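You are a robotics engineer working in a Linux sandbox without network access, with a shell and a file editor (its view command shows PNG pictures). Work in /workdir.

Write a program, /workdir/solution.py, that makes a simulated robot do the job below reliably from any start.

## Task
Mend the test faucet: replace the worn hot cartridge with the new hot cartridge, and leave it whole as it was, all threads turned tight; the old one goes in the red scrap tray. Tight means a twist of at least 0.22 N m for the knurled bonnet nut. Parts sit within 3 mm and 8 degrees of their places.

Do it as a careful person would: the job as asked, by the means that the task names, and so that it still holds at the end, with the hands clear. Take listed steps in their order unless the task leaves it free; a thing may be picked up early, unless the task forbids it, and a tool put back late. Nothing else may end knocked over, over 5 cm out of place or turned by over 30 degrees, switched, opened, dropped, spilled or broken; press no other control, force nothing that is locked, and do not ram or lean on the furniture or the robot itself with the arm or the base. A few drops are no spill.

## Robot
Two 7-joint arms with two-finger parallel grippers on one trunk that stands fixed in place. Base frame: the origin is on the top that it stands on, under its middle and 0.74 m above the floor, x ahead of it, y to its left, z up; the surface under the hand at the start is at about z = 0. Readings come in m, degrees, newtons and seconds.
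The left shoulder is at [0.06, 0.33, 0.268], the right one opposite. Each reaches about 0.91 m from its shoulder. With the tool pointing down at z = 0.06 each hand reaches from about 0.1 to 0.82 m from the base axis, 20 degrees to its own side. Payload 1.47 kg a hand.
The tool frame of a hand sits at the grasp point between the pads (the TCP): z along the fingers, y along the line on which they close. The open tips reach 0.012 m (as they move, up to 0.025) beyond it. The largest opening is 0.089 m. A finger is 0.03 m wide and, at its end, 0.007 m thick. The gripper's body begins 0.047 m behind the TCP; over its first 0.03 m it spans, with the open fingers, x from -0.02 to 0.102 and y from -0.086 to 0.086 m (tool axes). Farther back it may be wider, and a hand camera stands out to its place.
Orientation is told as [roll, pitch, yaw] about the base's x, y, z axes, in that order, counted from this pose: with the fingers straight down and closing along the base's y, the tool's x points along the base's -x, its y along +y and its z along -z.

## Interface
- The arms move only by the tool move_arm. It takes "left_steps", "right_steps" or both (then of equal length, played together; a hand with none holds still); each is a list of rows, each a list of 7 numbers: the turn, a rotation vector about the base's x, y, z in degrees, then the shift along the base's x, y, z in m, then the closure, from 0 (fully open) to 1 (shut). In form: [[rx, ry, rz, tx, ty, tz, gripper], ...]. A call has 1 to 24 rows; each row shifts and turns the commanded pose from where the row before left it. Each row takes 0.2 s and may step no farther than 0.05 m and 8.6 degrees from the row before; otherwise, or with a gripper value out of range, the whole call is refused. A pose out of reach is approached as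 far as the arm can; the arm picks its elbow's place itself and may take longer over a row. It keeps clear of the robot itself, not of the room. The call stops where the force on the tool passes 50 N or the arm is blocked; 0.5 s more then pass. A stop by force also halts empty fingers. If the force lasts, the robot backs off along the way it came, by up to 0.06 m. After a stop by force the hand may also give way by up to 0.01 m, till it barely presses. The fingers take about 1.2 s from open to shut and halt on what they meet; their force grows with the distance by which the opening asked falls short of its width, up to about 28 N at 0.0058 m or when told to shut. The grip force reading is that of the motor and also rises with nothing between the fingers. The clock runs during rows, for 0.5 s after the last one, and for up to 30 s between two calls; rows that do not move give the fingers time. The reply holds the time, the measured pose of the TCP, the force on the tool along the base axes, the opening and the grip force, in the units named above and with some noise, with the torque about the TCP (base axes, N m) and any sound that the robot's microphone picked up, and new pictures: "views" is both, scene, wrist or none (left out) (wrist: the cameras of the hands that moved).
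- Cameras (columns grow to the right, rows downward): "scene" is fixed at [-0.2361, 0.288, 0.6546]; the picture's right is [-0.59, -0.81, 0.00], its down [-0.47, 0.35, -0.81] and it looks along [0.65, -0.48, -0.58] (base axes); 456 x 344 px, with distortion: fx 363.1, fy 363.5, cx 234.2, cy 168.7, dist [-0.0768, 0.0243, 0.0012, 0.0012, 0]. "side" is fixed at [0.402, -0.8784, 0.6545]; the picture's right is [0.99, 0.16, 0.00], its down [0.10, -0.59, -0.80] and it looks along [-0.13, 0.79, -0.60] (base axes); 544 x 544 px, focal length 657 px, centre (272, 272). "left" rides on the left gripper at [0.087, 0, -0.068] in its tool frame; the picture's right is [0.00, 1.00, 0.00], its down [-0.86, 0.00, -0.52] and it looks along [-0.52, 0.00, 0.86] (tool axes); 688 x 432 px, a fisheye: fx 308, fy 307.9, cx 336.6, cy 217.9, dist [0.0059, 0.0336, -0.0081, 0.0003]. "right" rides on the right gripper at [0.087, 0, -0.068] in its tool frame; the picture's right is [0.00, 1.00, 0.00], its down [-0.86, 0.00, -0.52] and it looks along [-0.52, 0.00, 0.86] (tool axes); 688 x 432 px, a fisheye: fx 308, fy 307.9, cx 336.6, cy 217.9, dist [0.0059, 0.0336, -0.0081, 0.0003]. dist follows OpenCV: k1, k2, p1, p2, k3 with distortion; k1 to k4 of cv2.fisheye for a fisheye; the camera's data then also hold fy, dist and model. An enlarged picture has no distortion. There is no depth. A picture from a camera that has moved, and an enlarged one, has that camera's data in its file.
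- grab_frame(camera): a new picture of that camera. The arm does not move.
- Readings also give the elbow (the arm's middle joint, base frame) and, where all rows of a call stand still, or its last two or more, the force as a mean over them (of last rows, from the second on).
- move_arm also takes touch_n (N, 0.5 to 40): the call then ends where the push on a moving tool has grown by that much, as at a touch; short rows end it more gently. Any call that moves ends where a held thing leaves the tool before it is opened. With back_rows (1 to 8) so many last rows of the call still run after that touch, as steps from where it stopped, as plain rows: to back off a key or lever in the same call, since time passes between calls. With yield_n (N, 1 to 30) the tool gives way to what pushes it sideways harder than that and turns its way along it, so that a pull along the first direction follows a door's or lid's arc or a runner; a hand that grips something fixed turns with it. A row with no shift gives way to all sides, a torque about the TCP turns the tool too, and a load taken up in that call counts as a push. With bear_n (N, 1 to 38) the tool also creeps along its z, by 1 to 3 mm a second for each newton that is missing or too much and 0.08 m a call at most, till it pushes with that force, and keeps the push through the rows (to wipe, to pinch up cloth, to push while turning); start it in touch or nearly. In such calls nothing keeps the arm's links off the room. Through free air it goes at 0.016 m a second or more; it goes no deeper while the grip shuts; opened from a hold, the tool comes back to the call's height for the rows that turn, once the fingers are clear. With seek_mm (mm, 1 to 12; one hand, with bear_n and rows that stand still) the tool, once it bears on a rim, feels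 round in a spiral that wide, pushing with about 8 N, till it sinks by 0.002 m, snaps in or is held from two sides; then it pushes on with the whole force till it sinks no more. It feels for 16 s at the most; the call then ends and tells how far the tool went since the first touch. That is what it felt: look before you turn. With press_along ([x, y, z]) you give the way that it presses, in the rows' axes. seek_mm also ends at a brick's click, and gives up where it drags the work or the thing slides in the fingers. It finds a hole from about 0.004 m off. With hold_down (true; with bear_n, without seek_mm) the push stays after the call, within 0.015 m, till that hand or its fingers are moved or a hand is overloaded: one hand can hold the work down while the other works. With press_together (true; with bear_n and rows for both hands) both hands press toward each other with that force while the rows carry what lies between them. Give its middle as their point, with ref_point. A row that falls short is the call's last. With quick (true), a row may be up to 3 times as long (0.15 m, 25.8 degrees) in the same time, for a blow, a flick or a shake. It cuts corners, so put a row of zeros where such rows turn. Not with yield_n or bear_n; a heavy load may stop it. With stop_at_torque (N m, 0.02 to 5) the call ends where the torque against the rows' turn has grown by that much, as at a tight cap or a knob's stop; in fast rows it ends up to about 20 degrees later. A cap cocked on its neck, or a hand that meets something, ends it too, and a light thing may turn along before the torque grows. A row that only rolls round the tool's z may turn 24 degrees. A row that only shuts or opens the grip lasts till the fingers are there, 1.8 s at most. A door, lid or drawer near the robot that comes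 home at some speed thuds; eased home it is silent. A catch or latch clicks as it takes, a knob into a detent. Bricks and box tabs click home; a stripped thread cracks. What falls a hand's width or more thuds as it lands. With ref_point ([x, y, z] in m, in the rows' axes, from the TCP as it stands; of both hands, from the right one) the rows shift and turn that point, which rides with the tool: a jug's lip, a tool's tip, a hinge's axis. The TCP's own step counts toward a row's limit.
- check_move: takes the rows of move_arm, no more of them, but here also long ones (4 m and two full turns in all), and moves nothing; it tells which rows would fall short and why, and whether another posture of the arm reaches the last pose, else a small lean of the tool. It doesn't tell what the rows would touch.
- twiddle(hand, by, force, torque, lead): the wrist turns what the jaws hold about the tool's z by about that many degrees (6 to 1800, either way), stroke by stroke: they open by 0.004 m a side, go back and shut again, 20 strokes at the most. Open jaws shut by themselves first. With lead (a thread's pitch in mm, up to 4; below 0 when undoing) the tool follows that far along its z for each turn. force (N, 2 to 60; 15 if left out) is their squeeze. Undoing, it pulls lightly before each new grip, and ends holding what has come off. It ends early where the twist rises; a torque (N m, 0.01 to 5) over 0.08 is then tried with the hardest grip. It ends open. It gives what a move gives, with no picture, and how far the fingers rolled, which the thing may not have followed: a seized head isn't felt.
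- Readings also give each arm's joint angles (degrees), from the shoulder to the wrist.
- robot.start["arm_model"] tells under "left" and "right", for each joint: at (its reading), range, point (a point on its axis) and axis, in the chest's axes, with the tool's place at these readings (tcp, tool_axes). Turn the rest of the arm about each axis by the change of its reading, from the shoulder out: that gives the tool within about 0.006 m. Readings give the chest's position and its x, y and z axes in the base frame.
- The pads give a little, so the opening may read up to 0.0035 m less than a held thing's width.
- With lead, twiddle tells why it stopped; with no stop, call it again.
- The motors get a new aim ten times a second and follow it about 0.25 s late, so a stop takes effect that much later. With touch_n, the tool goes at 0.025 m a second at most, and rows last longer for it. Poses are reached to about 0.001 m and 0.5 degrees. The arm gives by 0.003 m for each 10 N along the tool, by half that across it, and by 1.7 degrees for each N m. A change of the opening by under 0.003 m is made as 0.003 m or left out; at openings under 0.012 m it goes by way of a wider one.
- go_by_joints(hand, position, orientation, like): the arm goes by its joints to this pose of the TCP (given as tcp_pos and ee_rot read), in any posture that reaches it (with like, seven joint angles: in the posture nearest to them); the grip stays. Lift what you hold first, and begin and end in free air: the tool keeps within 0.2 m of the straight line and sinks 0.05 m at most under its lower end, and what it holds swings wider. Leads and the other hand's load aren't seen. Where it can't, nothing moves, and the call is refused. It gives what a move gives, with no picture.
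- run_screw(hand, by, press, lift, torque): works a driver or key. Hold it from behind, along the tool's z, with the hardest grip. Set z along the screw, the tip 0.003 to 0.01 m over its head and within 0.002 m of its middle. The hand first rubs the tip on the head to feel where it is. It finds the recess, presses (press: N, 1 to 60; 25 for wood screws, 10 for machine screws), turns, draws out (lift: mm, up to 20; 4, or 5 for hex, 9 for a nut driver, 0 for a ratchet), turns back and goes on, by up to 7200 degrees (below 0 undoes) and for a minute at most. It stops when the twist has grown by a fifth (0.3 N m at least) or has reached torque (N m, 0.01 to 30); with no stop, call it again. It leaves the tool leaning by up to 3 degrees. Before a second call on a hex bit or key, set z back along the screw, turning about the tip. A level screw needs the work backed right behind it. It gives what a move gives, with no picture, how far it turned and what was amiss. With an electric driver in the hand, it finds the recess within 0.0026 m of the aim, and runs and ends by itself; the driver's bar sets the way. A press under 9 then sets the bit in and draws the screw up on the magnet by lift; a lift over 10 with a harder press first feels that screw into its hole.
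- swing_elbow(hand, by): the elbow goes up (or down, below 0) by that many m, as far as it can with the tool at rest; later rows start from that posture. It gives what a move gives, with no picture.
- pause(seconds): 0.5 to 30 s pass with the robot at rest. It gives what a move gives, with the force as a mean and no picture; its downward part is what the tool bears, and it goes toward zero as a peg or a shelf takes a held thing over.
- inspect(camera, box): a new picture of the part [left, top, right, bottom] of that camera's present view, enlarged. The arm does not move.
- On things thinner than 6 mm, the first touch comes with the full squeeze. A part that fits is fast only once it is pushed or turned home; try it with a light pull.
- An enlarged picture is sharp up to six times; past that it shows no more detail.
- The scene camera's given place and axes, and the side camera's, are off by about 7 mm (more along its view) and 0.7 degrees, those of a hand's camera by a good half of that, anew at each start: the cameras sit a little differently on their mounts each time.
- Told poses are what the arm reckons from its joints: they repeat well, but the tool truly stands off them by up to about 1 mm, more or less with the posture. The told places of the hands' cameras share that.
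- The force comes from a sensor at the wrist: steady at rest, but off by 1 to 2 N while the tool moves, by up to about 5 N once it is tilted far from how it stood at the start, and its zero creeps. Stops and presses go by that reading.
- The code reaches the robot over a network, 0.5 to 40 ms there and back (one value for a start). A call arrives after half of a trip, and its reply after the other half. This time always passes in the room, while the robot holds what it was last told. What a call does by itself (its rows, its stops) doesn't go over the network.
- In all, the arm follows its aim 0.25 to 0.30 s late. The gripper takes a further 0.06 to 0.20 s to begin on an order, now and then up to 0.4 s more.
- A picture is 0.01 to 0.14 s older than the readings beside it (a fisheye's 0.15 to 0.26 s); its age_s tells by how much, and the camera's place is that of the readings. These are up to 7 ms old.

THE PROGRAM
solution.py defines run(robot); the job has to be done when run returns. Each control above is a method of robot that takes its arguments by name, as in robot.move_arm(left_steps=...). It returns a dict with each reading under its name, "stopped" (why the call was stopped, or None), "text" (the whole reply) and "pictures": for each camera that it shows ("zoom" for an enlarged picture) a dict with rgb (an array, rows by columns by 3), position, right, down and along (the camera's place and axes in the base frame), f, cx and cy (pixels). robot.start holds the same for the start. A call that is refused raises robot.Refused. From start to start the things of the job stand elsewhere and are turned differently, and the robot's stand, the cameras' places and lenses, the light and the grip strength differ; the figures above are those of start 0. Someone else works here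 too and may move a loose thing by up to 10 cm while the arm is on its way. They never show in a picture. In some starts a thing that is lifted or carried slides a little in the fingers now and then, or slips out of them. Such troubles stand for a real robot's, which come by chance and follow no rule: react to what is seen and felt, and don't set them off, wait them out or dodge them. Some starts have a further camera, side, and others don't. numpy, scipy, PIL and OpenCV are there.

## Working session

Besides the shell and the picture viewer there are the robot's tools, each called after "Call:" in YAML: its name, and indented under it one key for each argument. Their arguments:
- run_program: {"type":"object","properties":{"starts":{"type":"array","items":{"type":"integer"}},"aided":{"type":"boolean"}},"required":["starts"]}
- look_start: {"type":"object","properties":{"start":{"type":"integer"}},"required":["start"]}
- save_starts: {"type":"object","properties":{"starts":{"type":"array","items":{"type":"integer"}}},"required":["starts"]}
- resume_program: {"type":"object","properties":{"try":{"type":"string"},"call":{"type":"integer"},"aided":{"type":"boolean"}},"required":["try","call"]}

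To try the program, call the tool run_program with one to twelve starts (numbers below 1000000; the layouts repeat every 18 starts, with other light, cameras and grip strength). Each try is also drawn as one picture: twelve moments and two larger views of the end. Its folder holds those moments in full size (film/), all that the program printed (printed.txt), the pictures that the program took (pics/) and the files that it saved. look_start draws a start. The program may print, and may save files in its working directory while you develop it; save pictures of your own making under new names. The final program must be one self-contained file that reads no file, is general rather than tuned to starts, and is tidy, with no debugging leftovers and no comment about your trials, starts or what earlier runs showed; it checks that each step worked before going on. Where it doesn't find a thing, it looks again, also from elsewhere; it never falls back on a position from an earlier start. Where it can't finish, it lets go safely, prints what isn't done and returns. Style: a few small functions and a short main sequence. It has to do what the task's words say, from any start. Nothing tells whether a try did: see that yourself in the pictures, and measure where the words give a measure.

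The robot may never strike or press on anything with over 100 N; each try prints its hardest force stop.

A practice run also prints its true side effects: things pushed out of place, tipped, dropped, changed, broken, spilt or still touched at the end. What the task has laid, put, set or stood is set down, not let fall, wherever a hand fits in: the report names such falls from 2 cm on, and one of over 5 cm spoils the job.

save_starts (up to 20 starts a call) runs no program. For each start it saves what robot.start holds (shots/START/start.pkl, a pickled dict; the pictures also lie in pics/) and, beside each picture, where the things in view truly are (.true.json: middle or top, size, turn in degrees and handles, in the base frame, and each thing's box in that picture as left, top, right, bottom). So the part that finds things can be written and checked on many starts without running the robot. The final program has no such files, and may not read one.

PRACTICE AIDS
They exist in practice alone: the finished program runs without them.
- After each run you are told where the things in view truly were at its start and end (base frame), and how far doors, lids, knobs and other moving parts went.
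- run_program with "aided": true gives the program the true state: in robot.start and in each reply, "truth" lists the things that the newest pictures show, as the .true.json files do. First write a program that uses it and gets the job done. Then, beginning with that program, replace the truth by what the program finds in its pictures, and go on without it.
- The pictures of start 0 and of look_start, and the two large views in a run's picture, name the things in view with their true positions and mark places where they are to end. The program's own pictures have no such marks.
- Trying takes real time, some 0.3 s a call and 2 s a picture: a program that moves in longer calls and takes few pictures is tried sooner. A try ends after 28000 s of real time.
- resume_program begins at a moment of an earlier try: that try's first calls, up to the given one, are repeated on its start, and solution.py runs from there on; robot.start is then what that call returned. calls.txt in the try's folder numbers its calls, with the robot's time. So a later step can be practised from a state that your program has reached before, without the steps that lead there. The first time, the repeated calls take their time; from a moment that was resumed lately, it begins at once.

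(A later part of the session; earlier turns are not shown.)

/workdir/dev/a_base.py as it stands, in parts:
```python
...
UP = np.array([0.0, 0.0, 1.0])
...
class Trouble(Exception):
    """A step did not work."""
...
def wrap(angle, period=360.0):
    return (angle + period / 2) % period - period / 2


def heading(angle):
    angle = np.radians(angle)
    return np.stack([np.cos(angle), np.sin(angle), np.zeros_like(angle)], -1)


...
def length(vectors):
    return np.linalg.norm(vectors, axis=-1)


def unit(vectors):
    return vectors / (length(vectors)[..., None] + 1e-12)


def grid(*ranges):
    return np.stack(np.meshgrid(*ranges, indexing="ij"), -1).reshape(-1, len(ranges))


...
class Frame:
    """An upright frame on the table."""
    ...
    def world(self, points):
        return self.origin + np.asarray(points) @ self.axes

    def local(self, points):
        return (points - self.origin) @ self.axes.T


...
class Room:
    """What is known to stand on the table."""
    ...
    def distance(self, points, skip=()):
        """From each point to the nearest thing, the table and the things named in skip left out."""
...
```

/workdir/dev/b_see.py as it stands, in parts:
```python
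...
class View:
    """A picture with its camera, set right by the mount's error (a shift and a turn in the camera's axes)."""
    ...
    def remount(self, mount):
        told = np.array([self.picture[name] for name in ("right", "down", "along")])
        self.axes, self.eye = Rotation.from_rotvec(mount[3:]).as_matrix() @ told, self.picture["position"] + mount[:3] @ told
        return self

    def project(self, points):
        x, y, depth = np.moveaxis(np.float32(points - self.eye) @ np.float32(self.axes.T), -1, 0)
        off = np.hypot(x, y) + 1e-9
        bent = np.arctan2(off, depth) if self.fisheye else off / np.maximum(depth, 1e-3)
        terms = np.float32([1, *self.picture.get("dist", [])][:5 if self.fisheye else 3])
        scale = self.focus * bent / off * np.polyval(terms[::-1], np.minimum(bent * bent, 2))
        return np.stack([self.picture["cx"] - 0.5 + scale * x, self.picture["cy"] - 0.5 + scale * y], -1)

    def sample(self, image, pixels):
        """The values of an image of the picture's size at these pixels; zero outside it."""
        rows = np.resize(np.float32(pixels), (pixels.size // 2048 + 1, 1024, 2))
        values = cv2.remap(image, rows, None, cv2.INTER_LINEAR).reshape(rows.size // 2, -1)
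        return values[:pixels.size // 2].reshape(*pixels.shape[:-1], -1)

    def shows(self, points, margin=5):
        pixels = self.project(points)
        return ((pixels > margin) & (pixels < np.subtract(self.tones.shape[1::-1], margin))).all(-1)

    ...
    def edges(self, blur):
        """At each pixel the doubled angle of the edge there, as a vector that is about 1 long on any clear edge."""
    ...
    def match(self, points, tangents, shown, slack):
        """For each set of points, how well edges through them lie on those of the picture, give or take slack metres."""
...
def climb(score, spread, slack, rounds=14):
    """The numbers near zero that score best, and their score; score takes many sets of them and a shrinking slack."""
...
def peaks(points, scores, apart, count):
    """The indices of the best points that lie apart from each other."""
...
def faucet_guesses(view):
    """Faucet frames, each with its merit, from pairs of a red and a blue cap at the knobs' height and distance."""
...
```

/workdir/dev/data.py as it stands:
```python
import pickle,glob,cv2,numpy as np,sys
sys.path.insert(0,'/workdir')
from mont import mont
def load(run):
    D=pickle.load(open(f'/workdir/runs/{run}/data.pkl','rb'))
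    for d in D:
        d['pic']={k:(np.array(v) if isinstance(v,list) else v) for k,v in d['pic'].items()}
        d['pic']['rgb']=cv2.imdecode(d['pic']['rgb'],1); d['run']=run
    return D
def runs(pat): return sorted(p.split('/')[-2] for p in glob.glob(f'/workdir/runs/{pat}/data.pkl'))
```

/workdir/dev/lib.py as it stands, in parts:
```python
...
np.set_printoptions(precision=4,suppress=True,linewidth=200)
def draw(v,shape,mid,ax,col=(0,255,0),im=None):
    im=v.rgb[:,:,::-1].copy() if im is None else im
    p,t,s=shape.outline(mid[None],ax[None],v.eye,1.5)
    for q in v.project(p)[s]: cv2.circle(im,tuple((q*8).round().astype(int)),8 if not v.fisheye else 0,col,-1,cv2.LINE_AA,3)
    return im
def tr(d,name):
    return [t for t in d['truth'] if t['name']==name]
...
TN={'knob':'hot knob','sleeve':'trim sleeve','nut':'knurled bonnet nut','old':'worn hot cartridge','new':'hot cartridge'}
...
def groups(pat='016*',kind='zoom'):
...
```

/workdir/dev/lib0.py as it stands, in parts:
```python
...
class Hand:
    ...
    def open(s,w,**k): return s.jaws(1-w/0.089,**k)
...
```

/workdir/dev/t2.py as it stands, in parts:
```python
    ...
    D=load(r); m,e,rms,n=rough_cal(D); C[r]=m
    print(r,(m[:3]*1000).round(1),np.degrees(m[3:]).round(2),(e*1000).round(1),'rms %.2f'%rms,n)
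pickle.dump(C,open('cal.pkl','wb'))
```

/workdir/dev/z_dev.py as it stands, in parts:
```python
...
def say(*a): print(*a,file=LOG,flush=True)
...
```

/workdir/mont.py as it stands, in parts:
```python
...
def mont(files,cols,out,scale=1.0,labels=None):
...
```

```bash
cd /workdir/dev && cat >> b_see.py <<'EOF'


def find_tray(views):
    """The frame of the red tray, from the view that shows it most nearly at its size; None if none does."""
    xs, ys = np.arange(-0.2, 1.0, 0.003), np.arange(-0.9, 0.9, 0.003)
    points, found = grid(xs, ys, [0.018]), []
    for view in views:
        tint = view.tint(points, 0)
        red = np.uint8(tint > np.median(tint[view.shows(points)]) + 0.5).reshape(len(xs), len(ys))
        red = cv2.morphologyEx(red, cv2.MORPH_OPEN, np.ones((5, 5)))
        for i in peaks(points, cv2.blur(np.float32(red), (25, 25)).ravel() - 0.5, 0.12, 3):
            middle, (a, b), yaw = cv2.minAreaRect(np.float32(points[(red.ravel() > 0) & (length(points - points[i]) < 0.1), :2]))
            found.append((np.hypot(max(a, b) - 0.12, min(a, b) - 0.09), Frame(middle, yaw if a > b else yaw + 90)))
    miss, tray = min(found, key=lambda entry: entry[0], default=(1, None))
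    return tray if miss < 0.025 else None


def find_leaflet(views, faucet):
    """The frame of the leaflet behind the faucet, from its lower edge and its leaning sides."""
    edge = np.linspace(0.05, 0.95, 14)[:, None]
    side, foot = np.array([0, 0.153, 0.265]), np.array([0.42, 0, 0])
    points = np.r_[edge * side - foot / 2, edge * side + foot / 2, (edge - 0.5) * foot]
    tangents = unit(np.repeat([side, side, foot], len(edge), 0))
    origins, found = faucet.world(grid(np.arange(-0.15, 0.4, 0.006), np.arange(0.06, 0.3, 0.006), [0])), []
    for yaw in faucet.yaw + np.arange(-24, 25, 2):
        axes = Frame(faucet.origin, yaw).axes
        scores = sum(view.match(origins[:, None] + points @ axes, tangents @ axes, np.ones(len(points)), 0.003) for view in views)
        found.append((scores.max(), Frame(origins[scores.argmax()], yaw)))
    return max(found, key=lambda entry: entry[0])[1]


def clutter(views, points):
    """How full of edges the pictures are at the points: the least of the views that show each, 1 where none does."""
    seen = [np.where(view.shows(points, 15), view.sample(cv2.GaussianBlur(length(view.edges(0)), (0, 0), 6), view.project(points))[:, 0], 1)
            for view in views]
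    return np.min(seen, 0)


# ---------------------------------------------------------------- the parts

class Shape:
    """A round part, in mm. Rims: (radius, height, slopes of the faces that meet there). Walls: (radius, from, to)."""

    def __init__(self, height, radius, rims, walls):
        self.height, self.radius, self.rims, self.walls = height / 1000, radius / 1000, rims, walls

    def rise(self, axis):
        """How high the part's middle is over what it rests on."""
        return self.height / 2 * abs(axis[2]) + self.radius * length(axis[:2])

    def outline(self, middles, axes, eye, gap):
        """Points, gap mm apart, on the edges of the part at each place; their tangents; which of them the eye sees."""
        rims = [(*rim, turn) for rim in self.rims for turn in np.linspace(0, 2 * np.pi, int(6.3 * rim[0] / gap) + 4)[1:]]
        walls = [(r, z, 0, 0, side) for r, low, high in self.walls for z in np.arange(low + gap / 4, high, gap) for side in (-1, 1)]
        r, z, *slopes, turn = np.array(rims + walls).T
        r, z, wall = r / 1000, z / 1000 - self.height / 2, np.arange(len(r)) >= len(rims)
        above = ((eye - middles) * axes).sum(-1)[:, None]
        aside = eye - middles - above * axes
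        far, frames = length(aside)[:, None], np.stack([unit(aside), np.cross(axes, unit(aside)), axes], 1)
        turn = np.where(wall, turn * np.arccos(np.minimum(r / (far + 1e-9), 1)), turn)
        cos, sin, zero = np.cos(turn), np.sin(turn), np.zeros_like(turn)
        facing = [np.cos(slope) * (far * cos - r) + np.sin(slope) * (above - z) > 0 for slope in np.radians(slopes)]
        points = middles[:, None] + np.stack([r * cos, r * sin, z + zero], -1) @ frames
        tangents = np.where(wall[:, None], UP, np.stack([-sin, cos, zero], -1)) @ frames
        return points, tangents, np.where(wall, far > 0.4 * np.abs(above), facing[0] | facing[1])

    def scores(self, views, middles, axes, slack):
        axes = np.broadcast_to(axes, middles.shape)
        return np.array([view.match(*self.outline(middles, axes, view.eye, 2 + 2000 * slack), slack) for view in views])

    def fit(self, views, middle, axis, shifts, tilts=(), slack=(0.0015, 0.0002)):
        """Moves the part by any mix of the shifts, and its axis by the tilts, to fit the views: middle, axis and score."""
        moves = np.array([[*shift, 0, 0, 0] for shift in shifts] + [[0, 0, 0, *tilt] for tilt in tilts])
        placed = lambda mixes: (middle + mixes @ moves[:, :3], unit(axis + mixes @ moves[:, 3:]))
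        mix, score = climb(lambda mixes, now: self.scores(views, *placed(mixes), now).mean(0), np.ones(len(moves)), slack)
        return *placed(mix), score


KNOB = Shape(31, 23, [(9, 30.5, 90, 90), (11, 30.3, 90, 90), (20.1, 27.3, 90, 30), (17.8, 0, -90, -90), (6.3, 0, -90, -90)], [(23, 6, 22)])
SLEEVE = Shape(35, 24, [(7.4, 35, 90, 90), (21.1, 35, 90, 20), (23.1, 29, 20, 0), (23.1, 4.7, 0, 0), (25, 2.7, 45, 0),
                        (25, -0.4, 0, -90), (21.5, -0.4, -90, -90)], [(23.2, 6, 29)])
NUT = Shape(17, 19.5, [(6.8, 17, 90, 90), (18.7, 17, 90, 0), (19.2, -1.5, 0, -90), (16.9, -1.5, -90, -90)], [(19.5, 0, 16)])
CARTRIDGE = Shape(56, 10, [(3.4, 56, 90, 90), (6, 41.5, 90, 0), (9.7, 22.6, 90, 0), *[(9.6, z, 0, 0) for z in (14, 9, 6.6, 4)],
                           (8.5, 0, -45, -90)], [(9.7, 2, 22), (6, 24, 41), (4.3, 42, 55)])
KNOBS = np.array([[0, 0, 0.0925], [0.2, 0, 0.0925]])


def calibrate(views, faucet):
    """The error of the camera's mount and the faucet's frame, from the two knobs as these views show them."""
    sights = []
    for view, (k, knob) in itertools.product(views, enumerate(faucet.world(KNOBS))):
        if view.shows(knob, 30):
            ray = unit(knob - view.eye)
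            across = unit(np.cross(ray, view.axes[1]))
            frame = np.array([across, np.cross(ray, across), ray])
            middle, _, score = KNOB.fit([view], knob, UP, frame * [[0.004], [0.004], [0.006]], slack=(0.003, 0.0002))
            weights = 1 / np.array([0.0003, 0.0003, 0.01 if view.fisheye else 0.0005])
            sights += [(view, k, view.axes @ (middle - view.eye), weights[:, None] * frame @ view.axes.T)] * int(score > 0.3)
    if len(sights) < 4 or len({k for _, k, _, _ in sights}) < 2:
        raise Trouble("the knobs do not show")

    def misses(x):
        knobs = Frame(x[6:8], x[8]).world(KNOBS)
        errors = [weights @ (view.remount(x[:6]).axes @ (knobs[k] - view.eye) - seen) for view, k, seen, weights in sights]
        return np.r_[np.ravel(errors), x[:6] / [0.003, 0.003, 0.007, 0.004, 0.004, 0.004]]

    r = least_squares(misses, [0, 0, 0, 0, 0, 0, *faucet.origin[:2], faucet.yaw], loss="soft_l1")
    x = r.x
    say('cal', len(sights), 'rms %.2f' % np.sqrt(np.mean(r.fun ** 2)), (x[:3] * 1000).round(1), np.degrees(x[3:6]).round(2))  #DEV
    for view in views:
        view.remount(x[:6])
    return x[:6], Frame(x[6:8], x[8])
EOF
sed -i 's/^def draw(v,shape,mid,ax,col=(0,255,0),im=None):/say=print\ndef draw(v,shape,mid,ax,col=(0,255,0),im=None):/; s/v\.rgb/v.picture["rgb"]/g' lib.py
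cat > t10.py <<'EOF'
from lib import *
C={};ims=[]
for r in runs('014*')+runs('016*'):
    D=load(r); T={t['name']:t for d in D[:7] for t in d['truth']}; F=Frame(T['hot knob']['centre'],T['hot knob']['yaw'])
    S=[d for d in D[:7] if d['tag']=='survey']; Z=[d for d in D if d['tag']=='seated' and d['kind']=='zoom'][0]
    t0=time.time()
    V=[View(d['pic']) for d in S[:4]]
    f=max([g for v in V for g in faucet_guesses(v)],key=lambda g:g[0])[1]
    m,f=calibrate(V,f); e0=(f.origin-F.origin)[:2]*1000
    m,f=calibrate(V+[View(S[-1]['pic'],m),View(Z['pic'],m)],f); C[r]=m
    t1=time.time()
    lf=find_leaflet(V,f); L=T['leaflet']; L=Frame(np.array(L['centre'])-0.0965*heading(L['yaw']+90),L['yaw'])
    t2=time.time()
    ty=find_tray(V); Y=T['red scrap tray']; Y=Frame(Y.get('top',Y.get('centre')),Y['yaw'])
    print(r,e0.round(1),((f.origin-F.origin)[:2]*1000).round(1),'%.2f'%(f.yaw-F.yaw),'leaf',(L.local(lf.origin)*1000).round()[:2],round(lf.yaw-L.yaw),'tray',ty and ((Y.local(ty.origin)*1000).round()[:2],round(wrap(ty.yaw-Y.yaw,180))),'t %.1f %.1f %.1f'%(t1-t0,t2-t1,time.time()-t2))
    us,vs=np.arange(-0.5,0.7,0.004),np.arange(-0.5,0.4,0.004)
    c=clutter(V,f.world(grid(us,vs,[0]))).reshape(len(us),len(vs)).T[::-1]
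    ims.append(cv2.applyColorMap((c/0.4*255).clip(0,255).astype(np.uint8),cv2.COLORMAP_TURBO))
mont(ims,4,'/workdir/view/a.png',1.3)
pickle.dump(C,open('cal.pkl','wb'))
EOF
python t10.py
```

```text
cal 6 rms 0.77 [-0.5 -3.   6.4] [-0.03  0.28  0.12]
cal 8 rms 0.72 [-0.4 -2.6  6.4] [-0.1   0.3   0.12]
014_start18 [-1.6  0.3] [-1.6  0.2] 0.30 leaf [-1.  1.] 0 tray (array([-5.,  3.]), 0) t 1.8 1.1 0.1
cal 7 rms 0.43 [3.3 0.4 3.2] [-0.03  0.06  0.06]
cal 9 rms 0.47 [3.2 1.1 3.4] [-0.14  0.06  0.06]
014_start19 [-0.1 -0.1] [-0.1 -0.1] -0.33 leaf [-0.  1.] -1 tray (array([-4., -3.]), 0) t 1.9 1.2 0.1
cal 7 rms 0.57 [-1.8  2.3  9. ] [0.13 0.13 0.05]
cal 9 rms 0.55 [-1.3  2.4  9.2] [0.1  0.21 0.09]
014_start20 [ 0.9 -0.4] [ 0.9 -0.4] -0.09 leaf [-4.  1.] 0 tray (array([-4.,  0.]), 0) t 1.9 1.1 0.1
cal 6 rms 0.53 [ 1.4 -2.9  2.5] [ 0.01 -0.1  -0.04]
cal 8 rms 0.52 [ 0.9 -2.3  2.4] [-0.09 -0.18 -0.08]
014_start21 [ 0.5 -0.5] [ 0.5 -0.5] -0.08 leaf [-1. -0.] -1 tray (array([-3.,  1.]), 0) t 1.8 1.1 0.1
cal 7 rms 0.51 [-2.1 -0.1  0.6] [0.25 0.03 0.  ]
cal 9 rms 0.59 [-1.8 -0.2  0.6] [0.29 0.07 0.03]
014_start22 [1.  1.5] [1.  1.4] -0.36 leaf [-2.  2.] 0 tray (array([-4.,  1.]), 0) t 1.9 1.1 0.1
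cal 7 rms 0.47 [-1.   3.5 -0.9] [-0.23 -0.03 -0.02]
cal 9 rms 0.55 [-1.3  4.5 -0.8] [-0.4  -0.07 -0.06]
014_start23 [-0.4  0.7] [-0.5  0.7] -0.41 leaf [-3. -4.] -2 tray (array([-5., -2.]), 0) t 1.9 1.1 0.1
cal 7 rms 0.76 [5.2 0.  8.3] [-0.26  0.21  0.15]
cal 9 rms 0.78 [4.2 0.7 8.2] [-0.36  0.08  0.08]
014_start24 [ 1.  -0.7] [ 1.  -0.7] -0.47 leaf [1. 2.] -1 tray (array([-2., -2.]), 0) t 1.8 1.0 0.1
cal 7 rms 0.83 [-0.9  0.1  3.6] [ 0.44 -0.08 -0.06]
cal 9 rms 0.81 [-1.2 -0.1  3.7] [ 0.48 -0.12 -0.08]
014_start25 [0.1 0.7] [0.2 0.6] 0.22 leaf [-3.  3.] -1 tray (array([-5.,  2.]), 0) t 1.7 1.1 0.1
cal 7 rms 0.56 [4.1 0.1 1.9] [0.17 0.09 0.08]
cal 9 rms 0.65 [ 4.2 -0.3  2.1] [0.24 0.1  0.08]
014_start26 [ 0.4 -0.6] [ 0.4 -0.6] 0.02 leaf [ 0. -3.] 0 tray (array([-2.,  1.]), 0) t 1.9 1.1 0.1
cal 7 rms 0.55 [-0.6  4.4 12. ] [0.1  0.12 0.06]
cal 9 rms 0.54 [-0.8  4.8 12. ] [0.03 0.09 0.05]
014_start27 [-1.2  0.7] [-1.2  0.6] -0.26 leaf [0. 4.] -1 tray (array([-2., -2.]), 0) t 1.9 1.1 0.2
cal 7 rms 0.62 [-2.   1.6 -1.2] [-0.01  0.14  0.05]
cal 9 rms 0.63 [-2.   2.8 -1.4] [-0.18  0.15  0.06]
014_start30 [ 1.3 -0.8] [ 1.3 -0.9] -0.03 leaf [-3.  2.] -1 tray (array([-0.,  0.]), 0) t 1.8 1.1 0.1
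cal 6 rms 0.73 [ 2.2 -0.4  0.5] [ 0.02 -0.07 -0.02]
cal 8 rms 0.77 [1.4 0.9 0.3] [-0.19 -0.18 -0.07]
014_start31 [ 0.2 -0.8] [ 0.2 -0.7] 0.04 leaf [-4.  2.] -2 tray (array([-2., -1.]), 0) t 1.8 1.1 0.1
cal 6 rms 0.66 [ 3.6 -4.7 -0.6] [0.03 0.12 0.1 ]
cal 9 rms 0.62 [ 3.1 -4.1 -0.8] [-0.06  0.07  0.06]
016_start36 [-1.1 -0.4] [-1.1 -0.4] -0.29 leaf [2. 0.] 0 tray (array([-2., -2.]), 0) t 1.7 1.1 0.1
cal 7 rms 0.71 [  1.3  -2.4 -13. ] [ 0.13 -0.06 -0.03]
cal 9 rms 0.84 [  1.1  -2.5 -13.2] [ 0.14 -0.1  -0.04]
016_start38 [-1.3  1.5] [-1.3  1.4] 0.36 leaf [-5. -1.] 0 tray (array([-3., -1.]), 0) t 1.8 1.1 0.1
cal 7 rms 0.70 [-4.1 -1.6 -0.7] [-0.24  0.21  0.07]
cal 9 rms 0.67 [-4.2 -1.3 -0.7] [-0.31  0.23  0.07]
016_start41 [-0.1 -0.7] [-0.2 -0.7] -0.31 leaf [-2. -3.] -2 tray (array([-5., -1.]), 0) t 1.8 1.0 0.1
cal 7 rms 0.69 [-1.9 -2.  -4.6] [0.06 0.5  0.12]
cal 9 rms 0.68 [-2.3 -2.2 -4.6] [0.08 0.44 0.12]
016_start47 [-1.8  1.1] [-1.8  1. ] 0.51 leaf [-0.  3.] 2 tray (array([-2.,  1.]), 0) t 1.7 1.0 0.1
```

View /workdir/view/a.png

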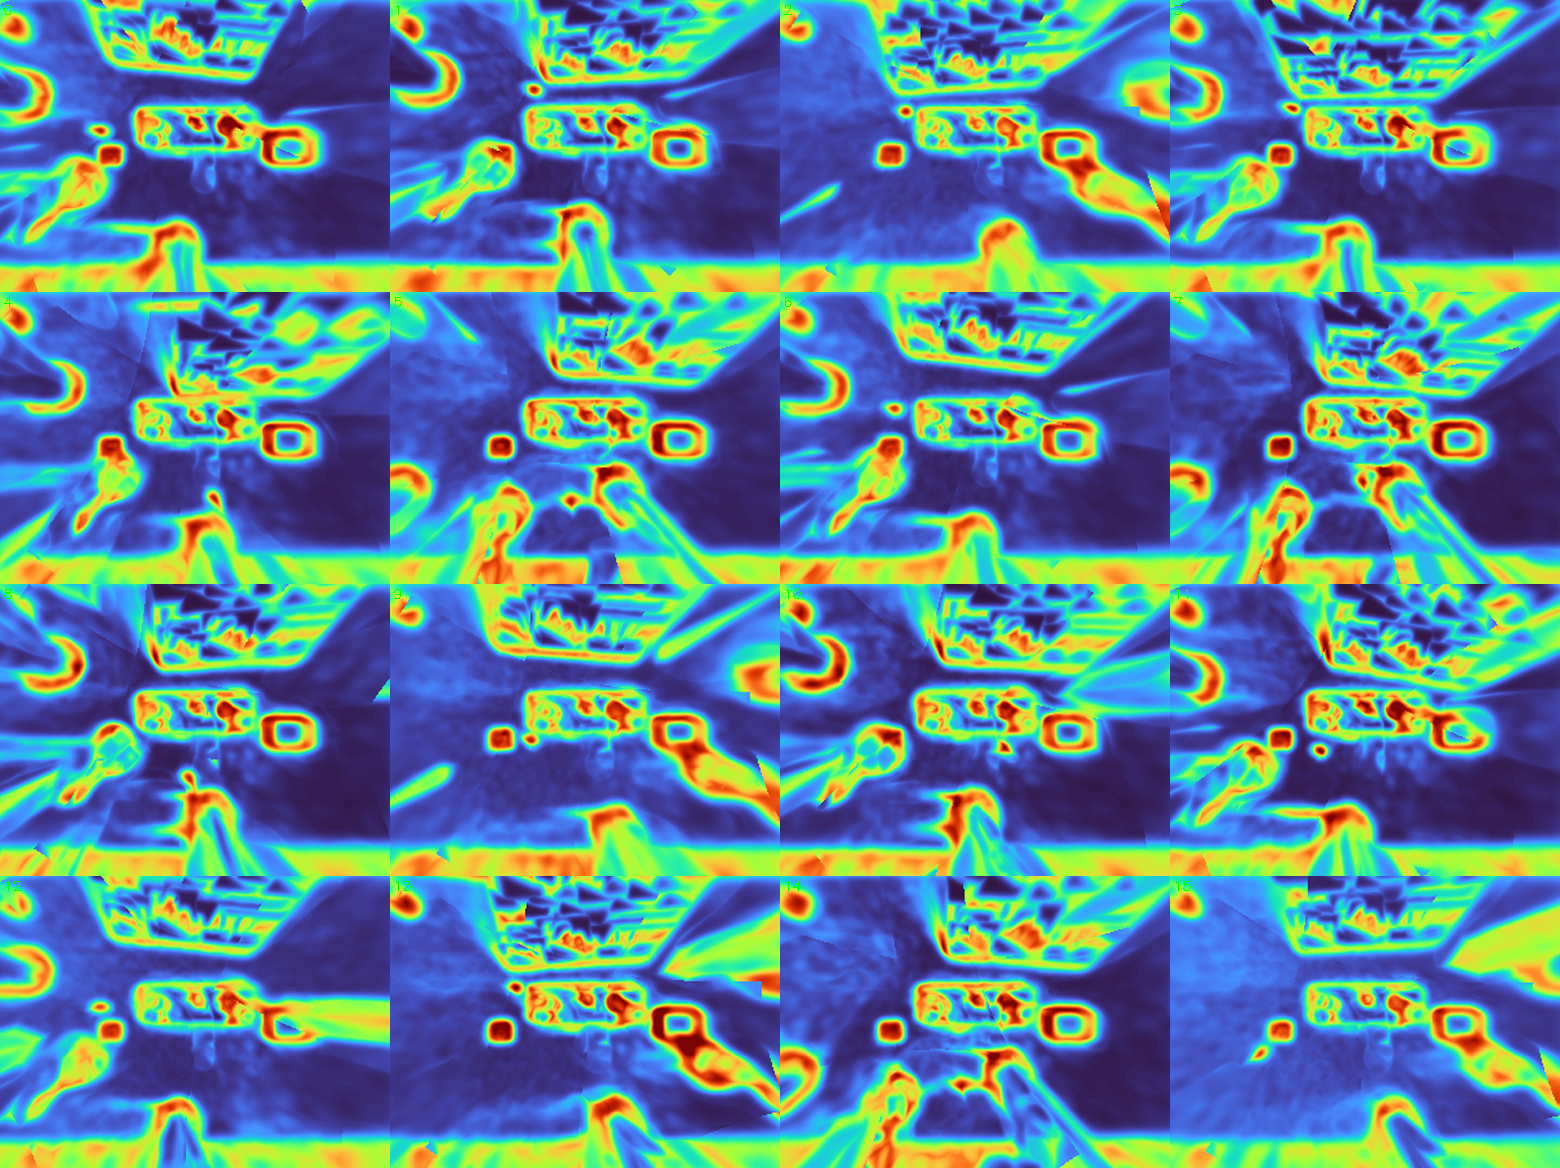

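```bash
cd /workdir/dev && cat >> b_see.py <<'EOF'


def search(shape, views, spots, axes, count=6):
    """The likeliest places (middle, axis, score) of the part at rest on any of the spots, with any of the axes."""
    def merit(scores):
        return np.sort(scores, 0)[-2:].mean(0)

    middles = [spots + UP * shape.rise(axis) for axis in axes]
    scores = np.array([merit(shape.scores(views, places, axis, SL)) for places, axis in zip(middles, axes)])
    found = []
    for i in peaks(spots, scores.max(0), 0.02, 2 * count):
        for k in np.argsort(-scores[:, i])[:3]:
            both = [views[j] for j in np.argsort(-shape.scores(views, middles[k][[i]], axes[k], SL)[:, 0])[:2]]
            found.append(shape.fit(both, middles[k][i], axes[k], np.eye(3) * [0.002, 0.002, 0.001], [0.1 * np.cross(axes[k], UP)], (SL, 0.0005), 6))
    found.sort(key=lambda place: -place[2])
    return [found[i] for i in peaks(np.array([place[0] for place in found]), np.array([place[2] for place in found]), 0.02, count)]
SL=0.0015
RESTS = np.r_[[UP, -UP], heading(np.arange(0, 360, 15))]
EOF
sed -i 's/slack=(0.0015, 0.0002)):/slack=(0.0015, 0.0002), rounds=14):/; s/np.ones(len(moves)), slack)/np.ones(len(moves)), slack, rounds)/' b_see.py
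cat >> lib.py <<'EOF'
SH={'knob':KNOB,'sleeve':SLEEVE,'nut':NUT,'old':CARTRIDGE,'new':CARTRIDGE}
def room_of(D):
    T={t['name']:t for d in D[:7] for t in d['truth']}; room=Room(); room.faucet=Frame(T['hot knob']['centre'],T['hot knob']['yaw'])
    L=T['leaflet']; room.leaflet=Frame(np.array(L['centre'])-0.0965*heading(L['yaw']+90),L['yaw'])
    Y=T['red scrap tray']; room.tray=Frame(Y.get('top',Y.get('centre')),Y['yaw']); return room,T
EOF
cat > t11.py <<'EOF'
from lib import *
C=pickle.load(open('cal.pkl','rb'))
def go(r,V,room,name,t,axes):
    t0=time.time()
    sp=room.faucet.world(grid(np.arange(-0.35,0.55,0.003),np.arange(-0.35,0.35,0.003),[0]))
    sp=sp[room.distance(sp+UP*0.01)>0.005]; sp=sp[clutter(V,sp+UP*0.005)>0.13]
    f=search(SH[name],V,sp,axes)
    print(r,name,t['tilt'],len(sp),'%.1fs'%(time.time()-t0),[(int(length(m-t['centre'])*1000),int(np.degrees(np.arccos(a[2]))),round(float(s),2)) for m,a,s in f])
for r in runs('014*')+runs('016*'):
    D=load(r); room,T=room_of(D); V=[View(d['pic'],C[r]) for d in D[:4]]
    go(r,V,room,'new',T['hot cartridge'],RESTS[:1])
    S=[d for d in D[10:] if d['tag']=='survey']
    if S:
        V=[View(d['pic'],C[r]) for d in S[:4]]
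        for n in ('knob','sleeve','nut','old','new'):
            t=[t for d in S for t in tr(d,TN[n]) if t['centre'][2]<0.04][0]
            go(r,V,room,n,t,RESTS)
EOF
python t11.py
```

```text
014_start18 new 0 8508 1.5s [(3, 0, 0.36), (313, 0, 0.23), (74, 0, 0.22), (77, 0, 0.21), (117, 0, 0.18), (294, 0, 0.16)]
014_start19 new 0 10037 1.4s [(4, 0, 0.38), (197, 0, 0.22), (371, 0, 0.2), (70, 0, 0.18), (254, 0, 0.15), (387, 0, 0.14)]
014_start20 new 0 9188 1.5s [(1, 0, 0.39), (141, 0, 0.3), (120, 0, 0.19), (222, 0, 0.15), (525, 0, 0.15), (464, 0, 0.14)]
014_start21 new 0 9585 1.6s [(1, 0, 0.38), (146, 0, 0.21), (131, 0, 0.2), (273, 0, 0.2), (52, 0, 0.19), (154, 0, 0.16)]
014_start22 new 0 10124 1.5s [(354, 0, 0.33), (12, 0, 0.29), (342, 0, 0.21), (306, 0, 0.2), (310, 0, 0.2), (362, 0, 0.18)]
014_start23 new 0 11747 1.7s [(3, 0, 0.29), (261, 0, 0.23), (268, 0, 0.22), (193, 0, 0.17), (178, 0, 0.16), (156, 0, 0.16)]
014_start24 new 0 9503 1.5s [(1, 0, 0.29), (115, 0, 0.22), (103, 0, 0.21), (296, 0, 0.15), (284, 0, 0.15), (290, 0, 0.14)]
014_start25 new 0 11250 1.7s [(1, 0, 0.25), (258, 0, 0.24), (121, 0, 0.23), (270, 0, 0.19), (243, 0, 0.19), (37, 0, 0.18)]
014_start26 new 0 10444 1.8s [(3, 0, 0.26), (277, 0, 0.2), (274, 0, 0.18), (261, 0, 0.18), (282, 0, 0.17), (146, 0, 0.16)]
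014_start27 new 0 10330 1.7s [(0, 0, 0.41), (97, 0, 0.29), (79, 0, 0.18), (386, 0, 0.14), (153, 0, 0.14), (434, 0, 0.14)]
014_start30 new 0 12818 1.9s [(2, 0, 0.25), (327, 0, 0.23), (396, 0, 0.18), (332, 0, 0.18), (363, 0, 0.17), (108, 0, 0.17)]
014_start31 new 0 11371 1.7s [(3, 0, 0.35), (117, 0, 0.23), (130, 0, 0.22), (165, 0, 0.2), (287, 0, 0.17), (305, 0, 0.16)]
016_start36 new 0 9138 1.5s [(0, 0, 0.32), (68, 0, 0.22), (78, 0, 0.21), (120, 0, 0.17), (269, 0, 0.16), (319, 0, 0.16)]
016_start36 knob 180 9490 14.3s [(148, 90, 0.6), (282, 90, 0.53), (201, 90, 0.53), (252, 90, 0.52), (235, 90, 0.52), (221, 90, 0.5)]
016_start36 sleeve 180 9490 34.7s [(0, 179, 0.47), (255, 90, 0.37), (204, 179, 0.35), (185, 90, 0.34), (212, 90, 0.29), (102, 90, 0.27)]
016_start36 nut 180 9490 14.9s [(259, 90, 0.48), (233, 90, 0.46), (300, 90, 0.46), (4, 179, 0.43), (280, 90, 0.43), (363, 90, 0.41)]
016_start36 old 90 9490 20.1s [(445, 179, 0.26), (484, 179, 0.24), (415, 90, 0.24), (540, 90, 0.23), (424, 90, 0.23), (91, 90, 0.21)]
016_start36 new 90 9490 19.7s [(549, 179, 0.26), (587, 179, 0.24), (520, 90, 0.24), (643, 90, 0.23), (527, 90, 0.23), (96, 90, 0.21)]
016_start38 new 0 11680 1.7s [(4, 0, 0.38), (144, 0, 0.31), (129, 0, 0.23), (38, 0, 0.21), (262, 0, 0.21), (536, 0, 0.19)]
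016_start38 knob 180 12605 20.2s [(466, 90, 0.52), (481, 90, 0.49), (178, 90, 0.47), (186, 90, 0.46), (178, 90, 0.46), (176, 90, 0.45)]
016_start38 sleeve 180 12605 47.6s [(232, 179, 0.45), (208, 179, 0.38), (3, 179, 0.34), (113, 90, 0.34), (107, 179, 0.34), (363, 90, 0.32)]
016_start38 nut 180 12605 18.5s [(4, 179, 0.5), (556, 90, 0.43), (535, 90, 0.41), (625, 90, 0.41), (631, 90, 0.4), (184, 90, 0.4)]
016_start38 old 90 12605 25.1s [(139, 179, 0.3), (118, 0, 0.3), (601, 90, 0.29), (257, 179, 0.27), (186, 90, 0.25), (583, 90, 0.25)]
016_start38 new 90 12605 24.3s [(139, 179, 0.3), (111, 0, 0.3), (551, 90, 0.29), (248, 179, 0.27), (218, 90, 0.25), (538, 90, 0.25)]
016_start41 new 0 10068 1.4s [(1, 0, 0.29), (259, 0, 0.26), (266, 0, 0.26), (240, 0, 0.18), (198, 0, 0.17), (428, 0, 0.16)]
016_start47 new 0 9894 1.3s [(77, 0, 0.29), (4, 0, 0.25), (99, 0, 0.19), (463, 0, 0.16), (598, 0, 0.15), (355, 0, 0.14)]
016_start47 knob 180 9686 14.3s [(93, 90, 0.46), (598, 90, 0.45), (152, 90, 0.44), (116, 90, 0.44), (139, 90, 0.44), (208, 90, 0.44)]
016_start47 sleeve 180 9686 32.8s [(3, 179, 0.38), (101, 179, 0.38), (153, 90, 0.35), (133, 90, 0.33), (169, 179, 0.28), (167, 90, 0.28)]
016_start47 nut 180 9686 14.6s [(3, 179, 0.51), (218, 90, 0.48), (577, 90, 0.37), (727, 90, 0.37), (556, 90, 0.33), (232, 90, 0.32)]
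016_start47 old 90 9686 19.7s [(108, 179, 0.31), (195, 90, 0.25), (419, 90, 0.25), (108, 179, 0.24), (172, 90, 0.23), (98, 90, 0.22)]
016_start47 new 90 9686 19.6s [(120, 179, 0.31), (226, 90, 0.25), (557, 90, 0.25), (140, 179, 0.24), (210, 90, 0.23), (86, 90, 0.22)]
```

```bash
cd /workdir/dev && cat >> b_see.py <<'EOF'


def change(before, after, points):
    """How much the colour at the points differs between two rounds of views from the same poses."""
    found = []
    for pair in zip(before, after):
        old, new = (view.sample(cv2.GaussianBlur(view.tones, (0, 0), 1.5), view.project(points)) for view in pair)
        shown = pair[0].shows(points) & pair[1].shows(points)
        found.append(length(new - old - np.median((new - old)[shown], 0)) * shown)
    return np.sort(found, 0)[-2]
EOF
cat > t12.py <<'EOF'
from lib import *
C=pickle.load(open('cal.pkl','rb')); ims=[]
for r in runs('016*'):
    D=load(r); room,T=room_of(D); V=[View(d['pic'],C[r]) for d in D[:4]]
    S=[d for d in D[10:] if d['tag']=='survey'][:4]
    if not S: continue
    S=[min(S,key=lambda s:abs(wrap(s['pose'][3]-d['pose'][3]))) for d in D[:4]]
    print([round(wrap(s['pose'][3]-d['pose'][3])) for s,d in zip(S,D)])
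    W=[View(d['pic'],C[r]) for d in S]
    us,vs=np.arange(-0.4,0.6,0.002),np.arange(-0.38,0.35,0.002)
    P=room.faucet.world(grid(us,vs,[0.008])); c=change(V,W,P)*(room.distance(P)>0)
    im=cv2.applyColorMap((c.reshape(len(us),len(vs)).T[::-1]/1.0*255).clip(0,255).astype(np.uint8),cv2.COLORMAP_TURBO)
    for n in TN:
        for t in [t for d in S for t in tr(d,TN[n]) if t['centre'][2]<0.04][:1]:
            u,v,_=room.faucet.local(np.array(t['centre'])); cv2.putText(im,n,(int((u+0.43)/0.002),int((0.35-v)/0.002)),0,0.4,(255,255,255))
    ims.append(im)
mont(ims,2,'/workdir/view/a.png',1.5)
EOF
python t12.py
```

```text
[0, 0, 0, -20]
[20, 0, 0, 0]
[20, 0, 0, 0]
```

View /workdir/view/a.png

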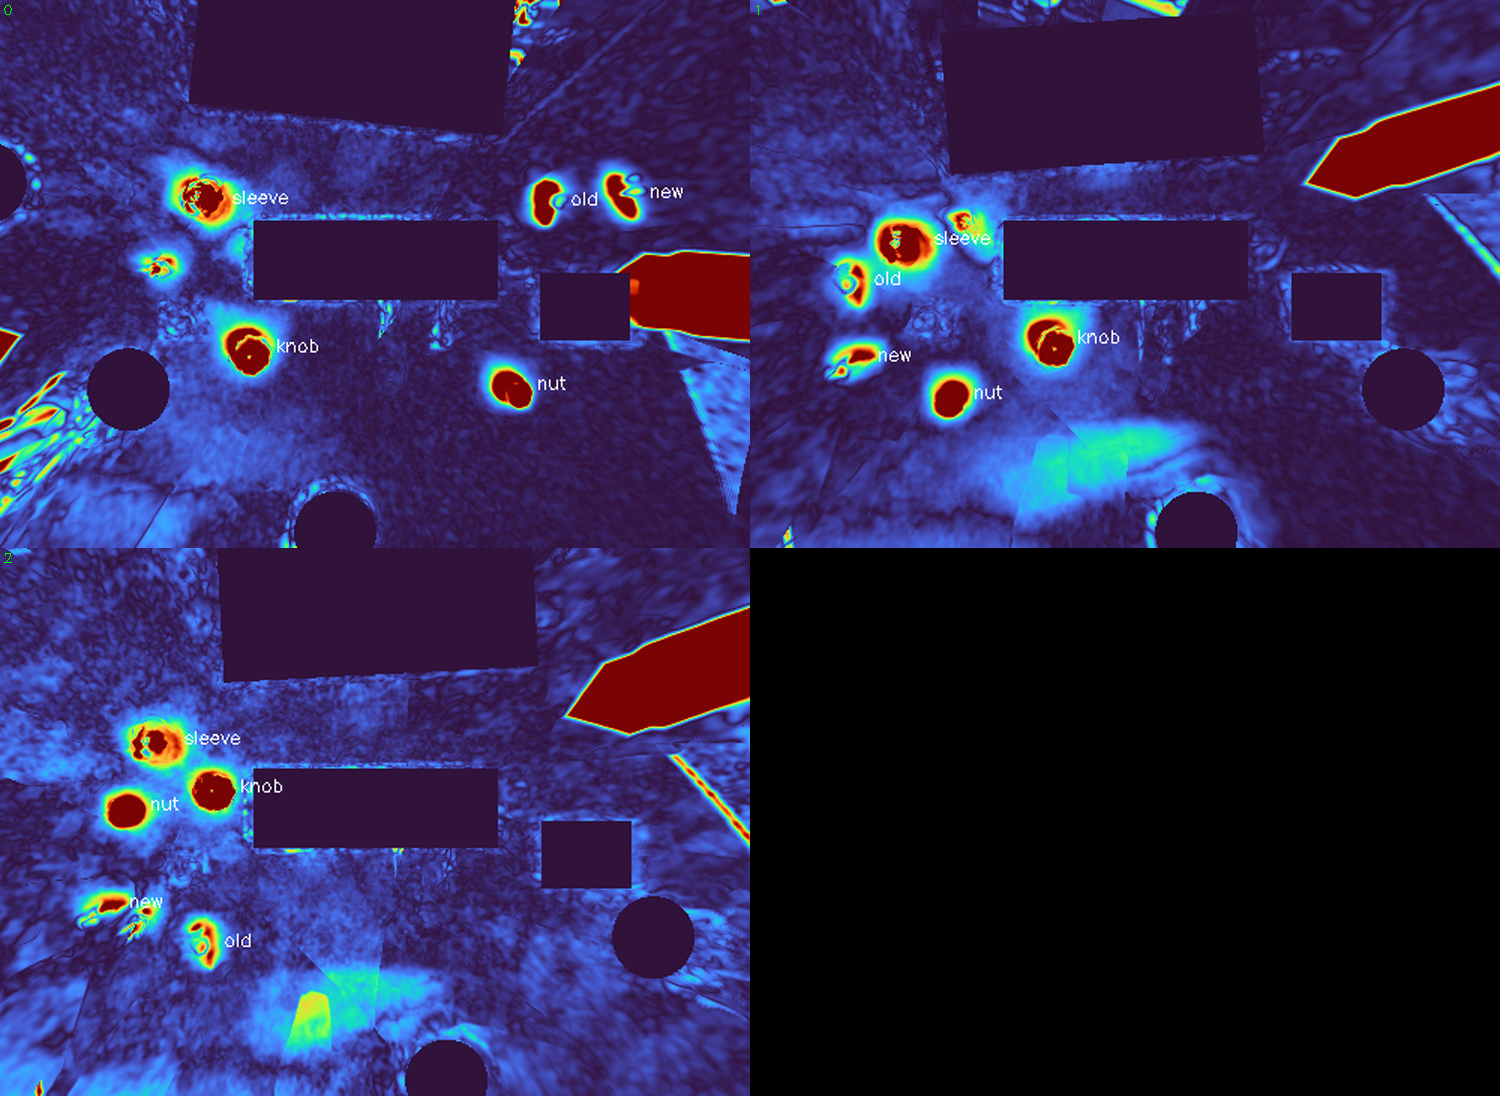

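```bash
cd /workdir/dev && cat > t13.py <<'EOF'
from lib import *
G=[g for g in groups('01[46]*') if g['t']['tilt']<3]
# flutes
items=[]
for g in G:
    if g['name']!='knob': continue
    m,a,s=KNOB.fit(g['views'],np.array(g['t']['centre']),UP,np.eye(3)*0.001)
    items+=[(v,m,g['t']['yaw']) for v in g['views']]
ph=np.arange(0,360,4.5)
res=[]
for z in np.arange(2,28,1.0):
  P=grid(np.arange(20,24,0.25),np.arange(0.25,2.6,0.25)); acc=0
  for v,m,y in items:
    r=(P[:,:1]+P[:,1:]*np.cos(np.radians(8*ph)))/1000
    pts=m+r[...,None]*heading(ph+y)+UP*(z/1000-0.0155)
    acc=acc+v.match(pts,unit(np.roll(pts,-1,1)-np.roll(pts,1,1)),np.ones(len(ph)),0.0002)
  print(z,P[acc.argmax()],'%.2f'%(acc.max()/len(items)))
for v,_,_ in items: v.fields={}
ims=[]
for g in G:
    if g['name'] not in('new',): continue
    m,a,s=CARTRIDGE.fit(g['views'],np.array(g['t']['centre']),UP,np.eye(3)[:2]*0.001)
    v=g['views'][0]; im=v.picture['rgb'][:,:,::-1].copy(); y=g['t']['yaw']
    for sx in(-1,1):
      for r,w,z in itertools.product((9.5,13.5),(-2,2),(17,22.6)):
        q=v.project(m+(sx*r*heading(y+90)+w*heading(y)+UP*(z-28))/1000); cv2.circle(im,tuple(q.round().astype(int)),2,(0,255,0),-1)
    ims.append(im[150:500,170:520])
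mont(ims,5,'/workdir/view/a.png',0.9)
EOF
python t13.py
```

```text
2.0 [23.75  0.25] 0.17
3.0 [23.75  0.5 ] 0.16
4.0 [23.75  0.25] 0.18
5.0 [23.75  0.25] 0.17
6.0 [23.75  0.25] 0.15
7.0 [23.75  0.25] 0.13
8.0 [23.75  0.25] 0.14
9.0 [23.75  0.25] 0.14
10.0 [23.75  0.25] 0.14
11.0 [23.75  0.25] 0.16
12.0 [23.75  0.25] 0.15
13.0 [23.75  0.25] 0.13
14.0 [23.75  0.25] 0.11
15.0 [23.75  0.25] 0.10
16.0 [23.75  0.25] 0.10
17.0 [23.75  0.25] 0.09
18.0 [23.75  0.25] 0.10
19.0 [23.75  0.25] 0.12
20.0 [23.75  0.25] 0.14
21.0 [23.5   0.25] 0.13
22.0 [23.75  0.25] 0.17
23.0 [23.25  0.25] 0.16
24.0 [22.5   0.25] 0.15
25.0 [21.25  0.25] 0.14
26.0 [20.25  0.75] 0.18
27.0 [20.    0.25] 0.46
```

View /workdir/view/a.png

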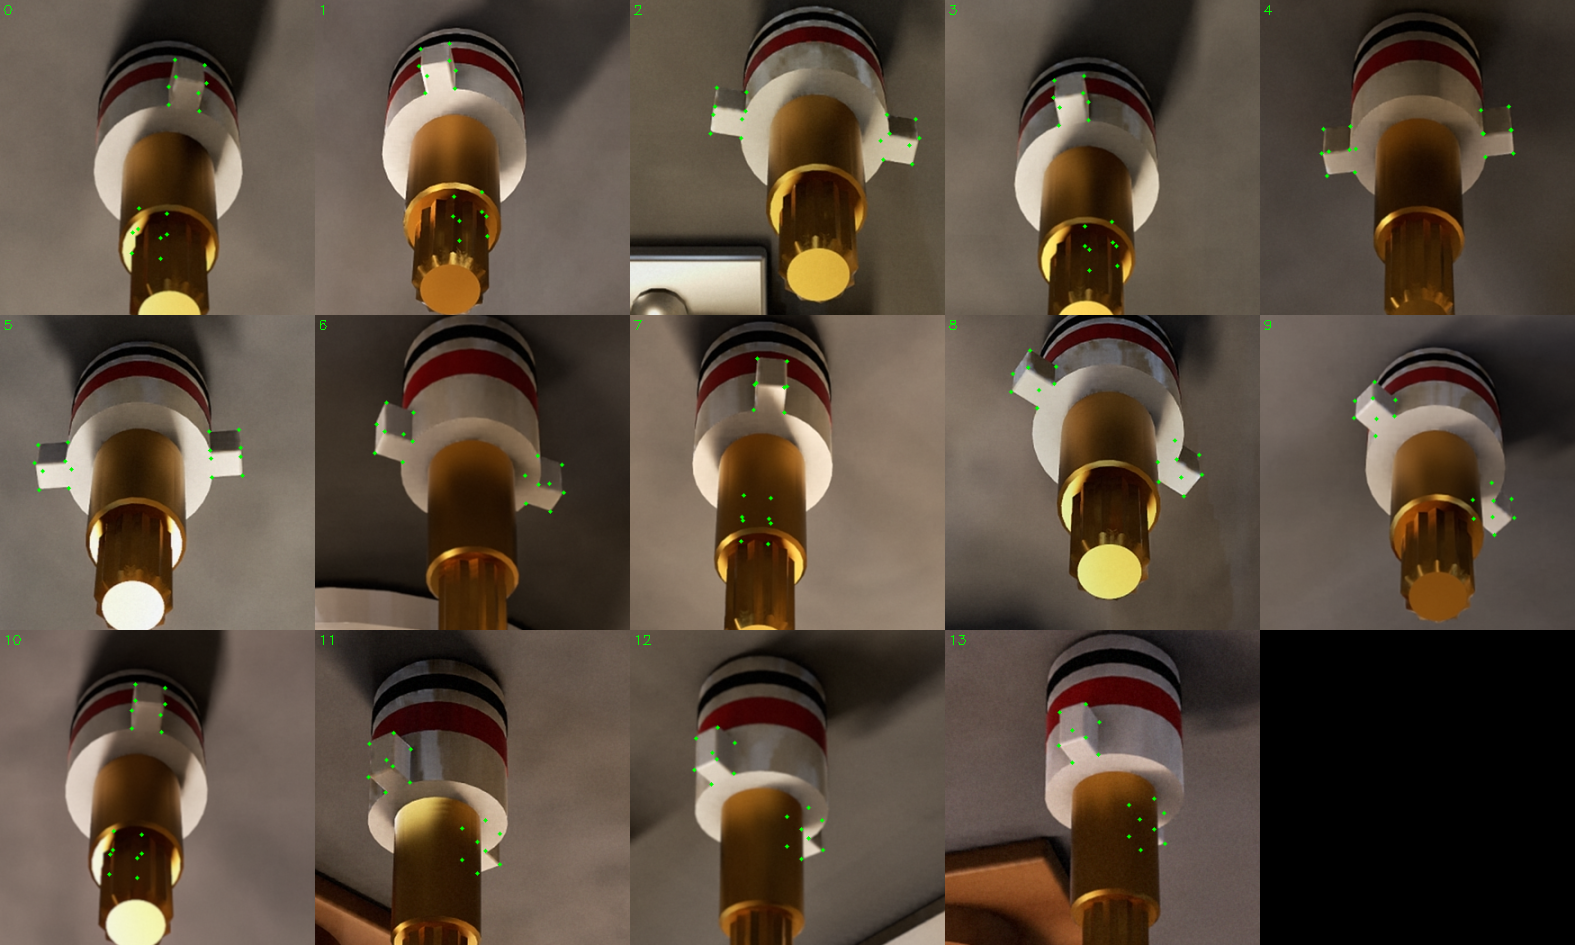

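```bash
cd /workdir/dev && sed -i 's/P=grid(np.arange(20,24,0.25),np.arange(0.25,2.6,0.25))/P=grid(np.arange(21,25,0.2),-np.arange(0.6,2.1,0.2))/; s/for z in np.arange(2,28,1.0)/for z in np.r_[3:8:0.5,19:25:0.5]/' t13.py && python t13.py
```

```text
3.0 [22.2 -1.2] 0.19
3.5 [22.4 -1.2] 0.22
4.0 [22.6 -1.2] 0.24
4.5 [22.6 -1.2] 0.28
5.0 [22.8 -1.2] 0.29
5.5 [23.  -1.2] 0.28
6.0 [23.  -1.2] 0.26
6.5 [23.2 -1.2] 0.24
7.0 [23.4 -1.2] 0.22
7.5 [23.4 -1. ] 0.21
19.0 [23.2 -1. ] 0.21
19.5 [23.2 -1.2] 0.23
20.0 [23.2 -1.2] 0.25
20.5 [23.  -1.2] 0.26
21.0 [23.  -1.2] 0.29
21.5 [23.  -1.2] 0.28
22.0 [22.8 -1.2] 0.27
22.5 [22.6 -1. ] 0.25
23.0 [22.6 -1. ] 0.23
23.5 [22.4 -0.8] 0.21
24.0 [22.2 -0.6] 0.21
24.5 [21.8 -0.6] 0.20
```

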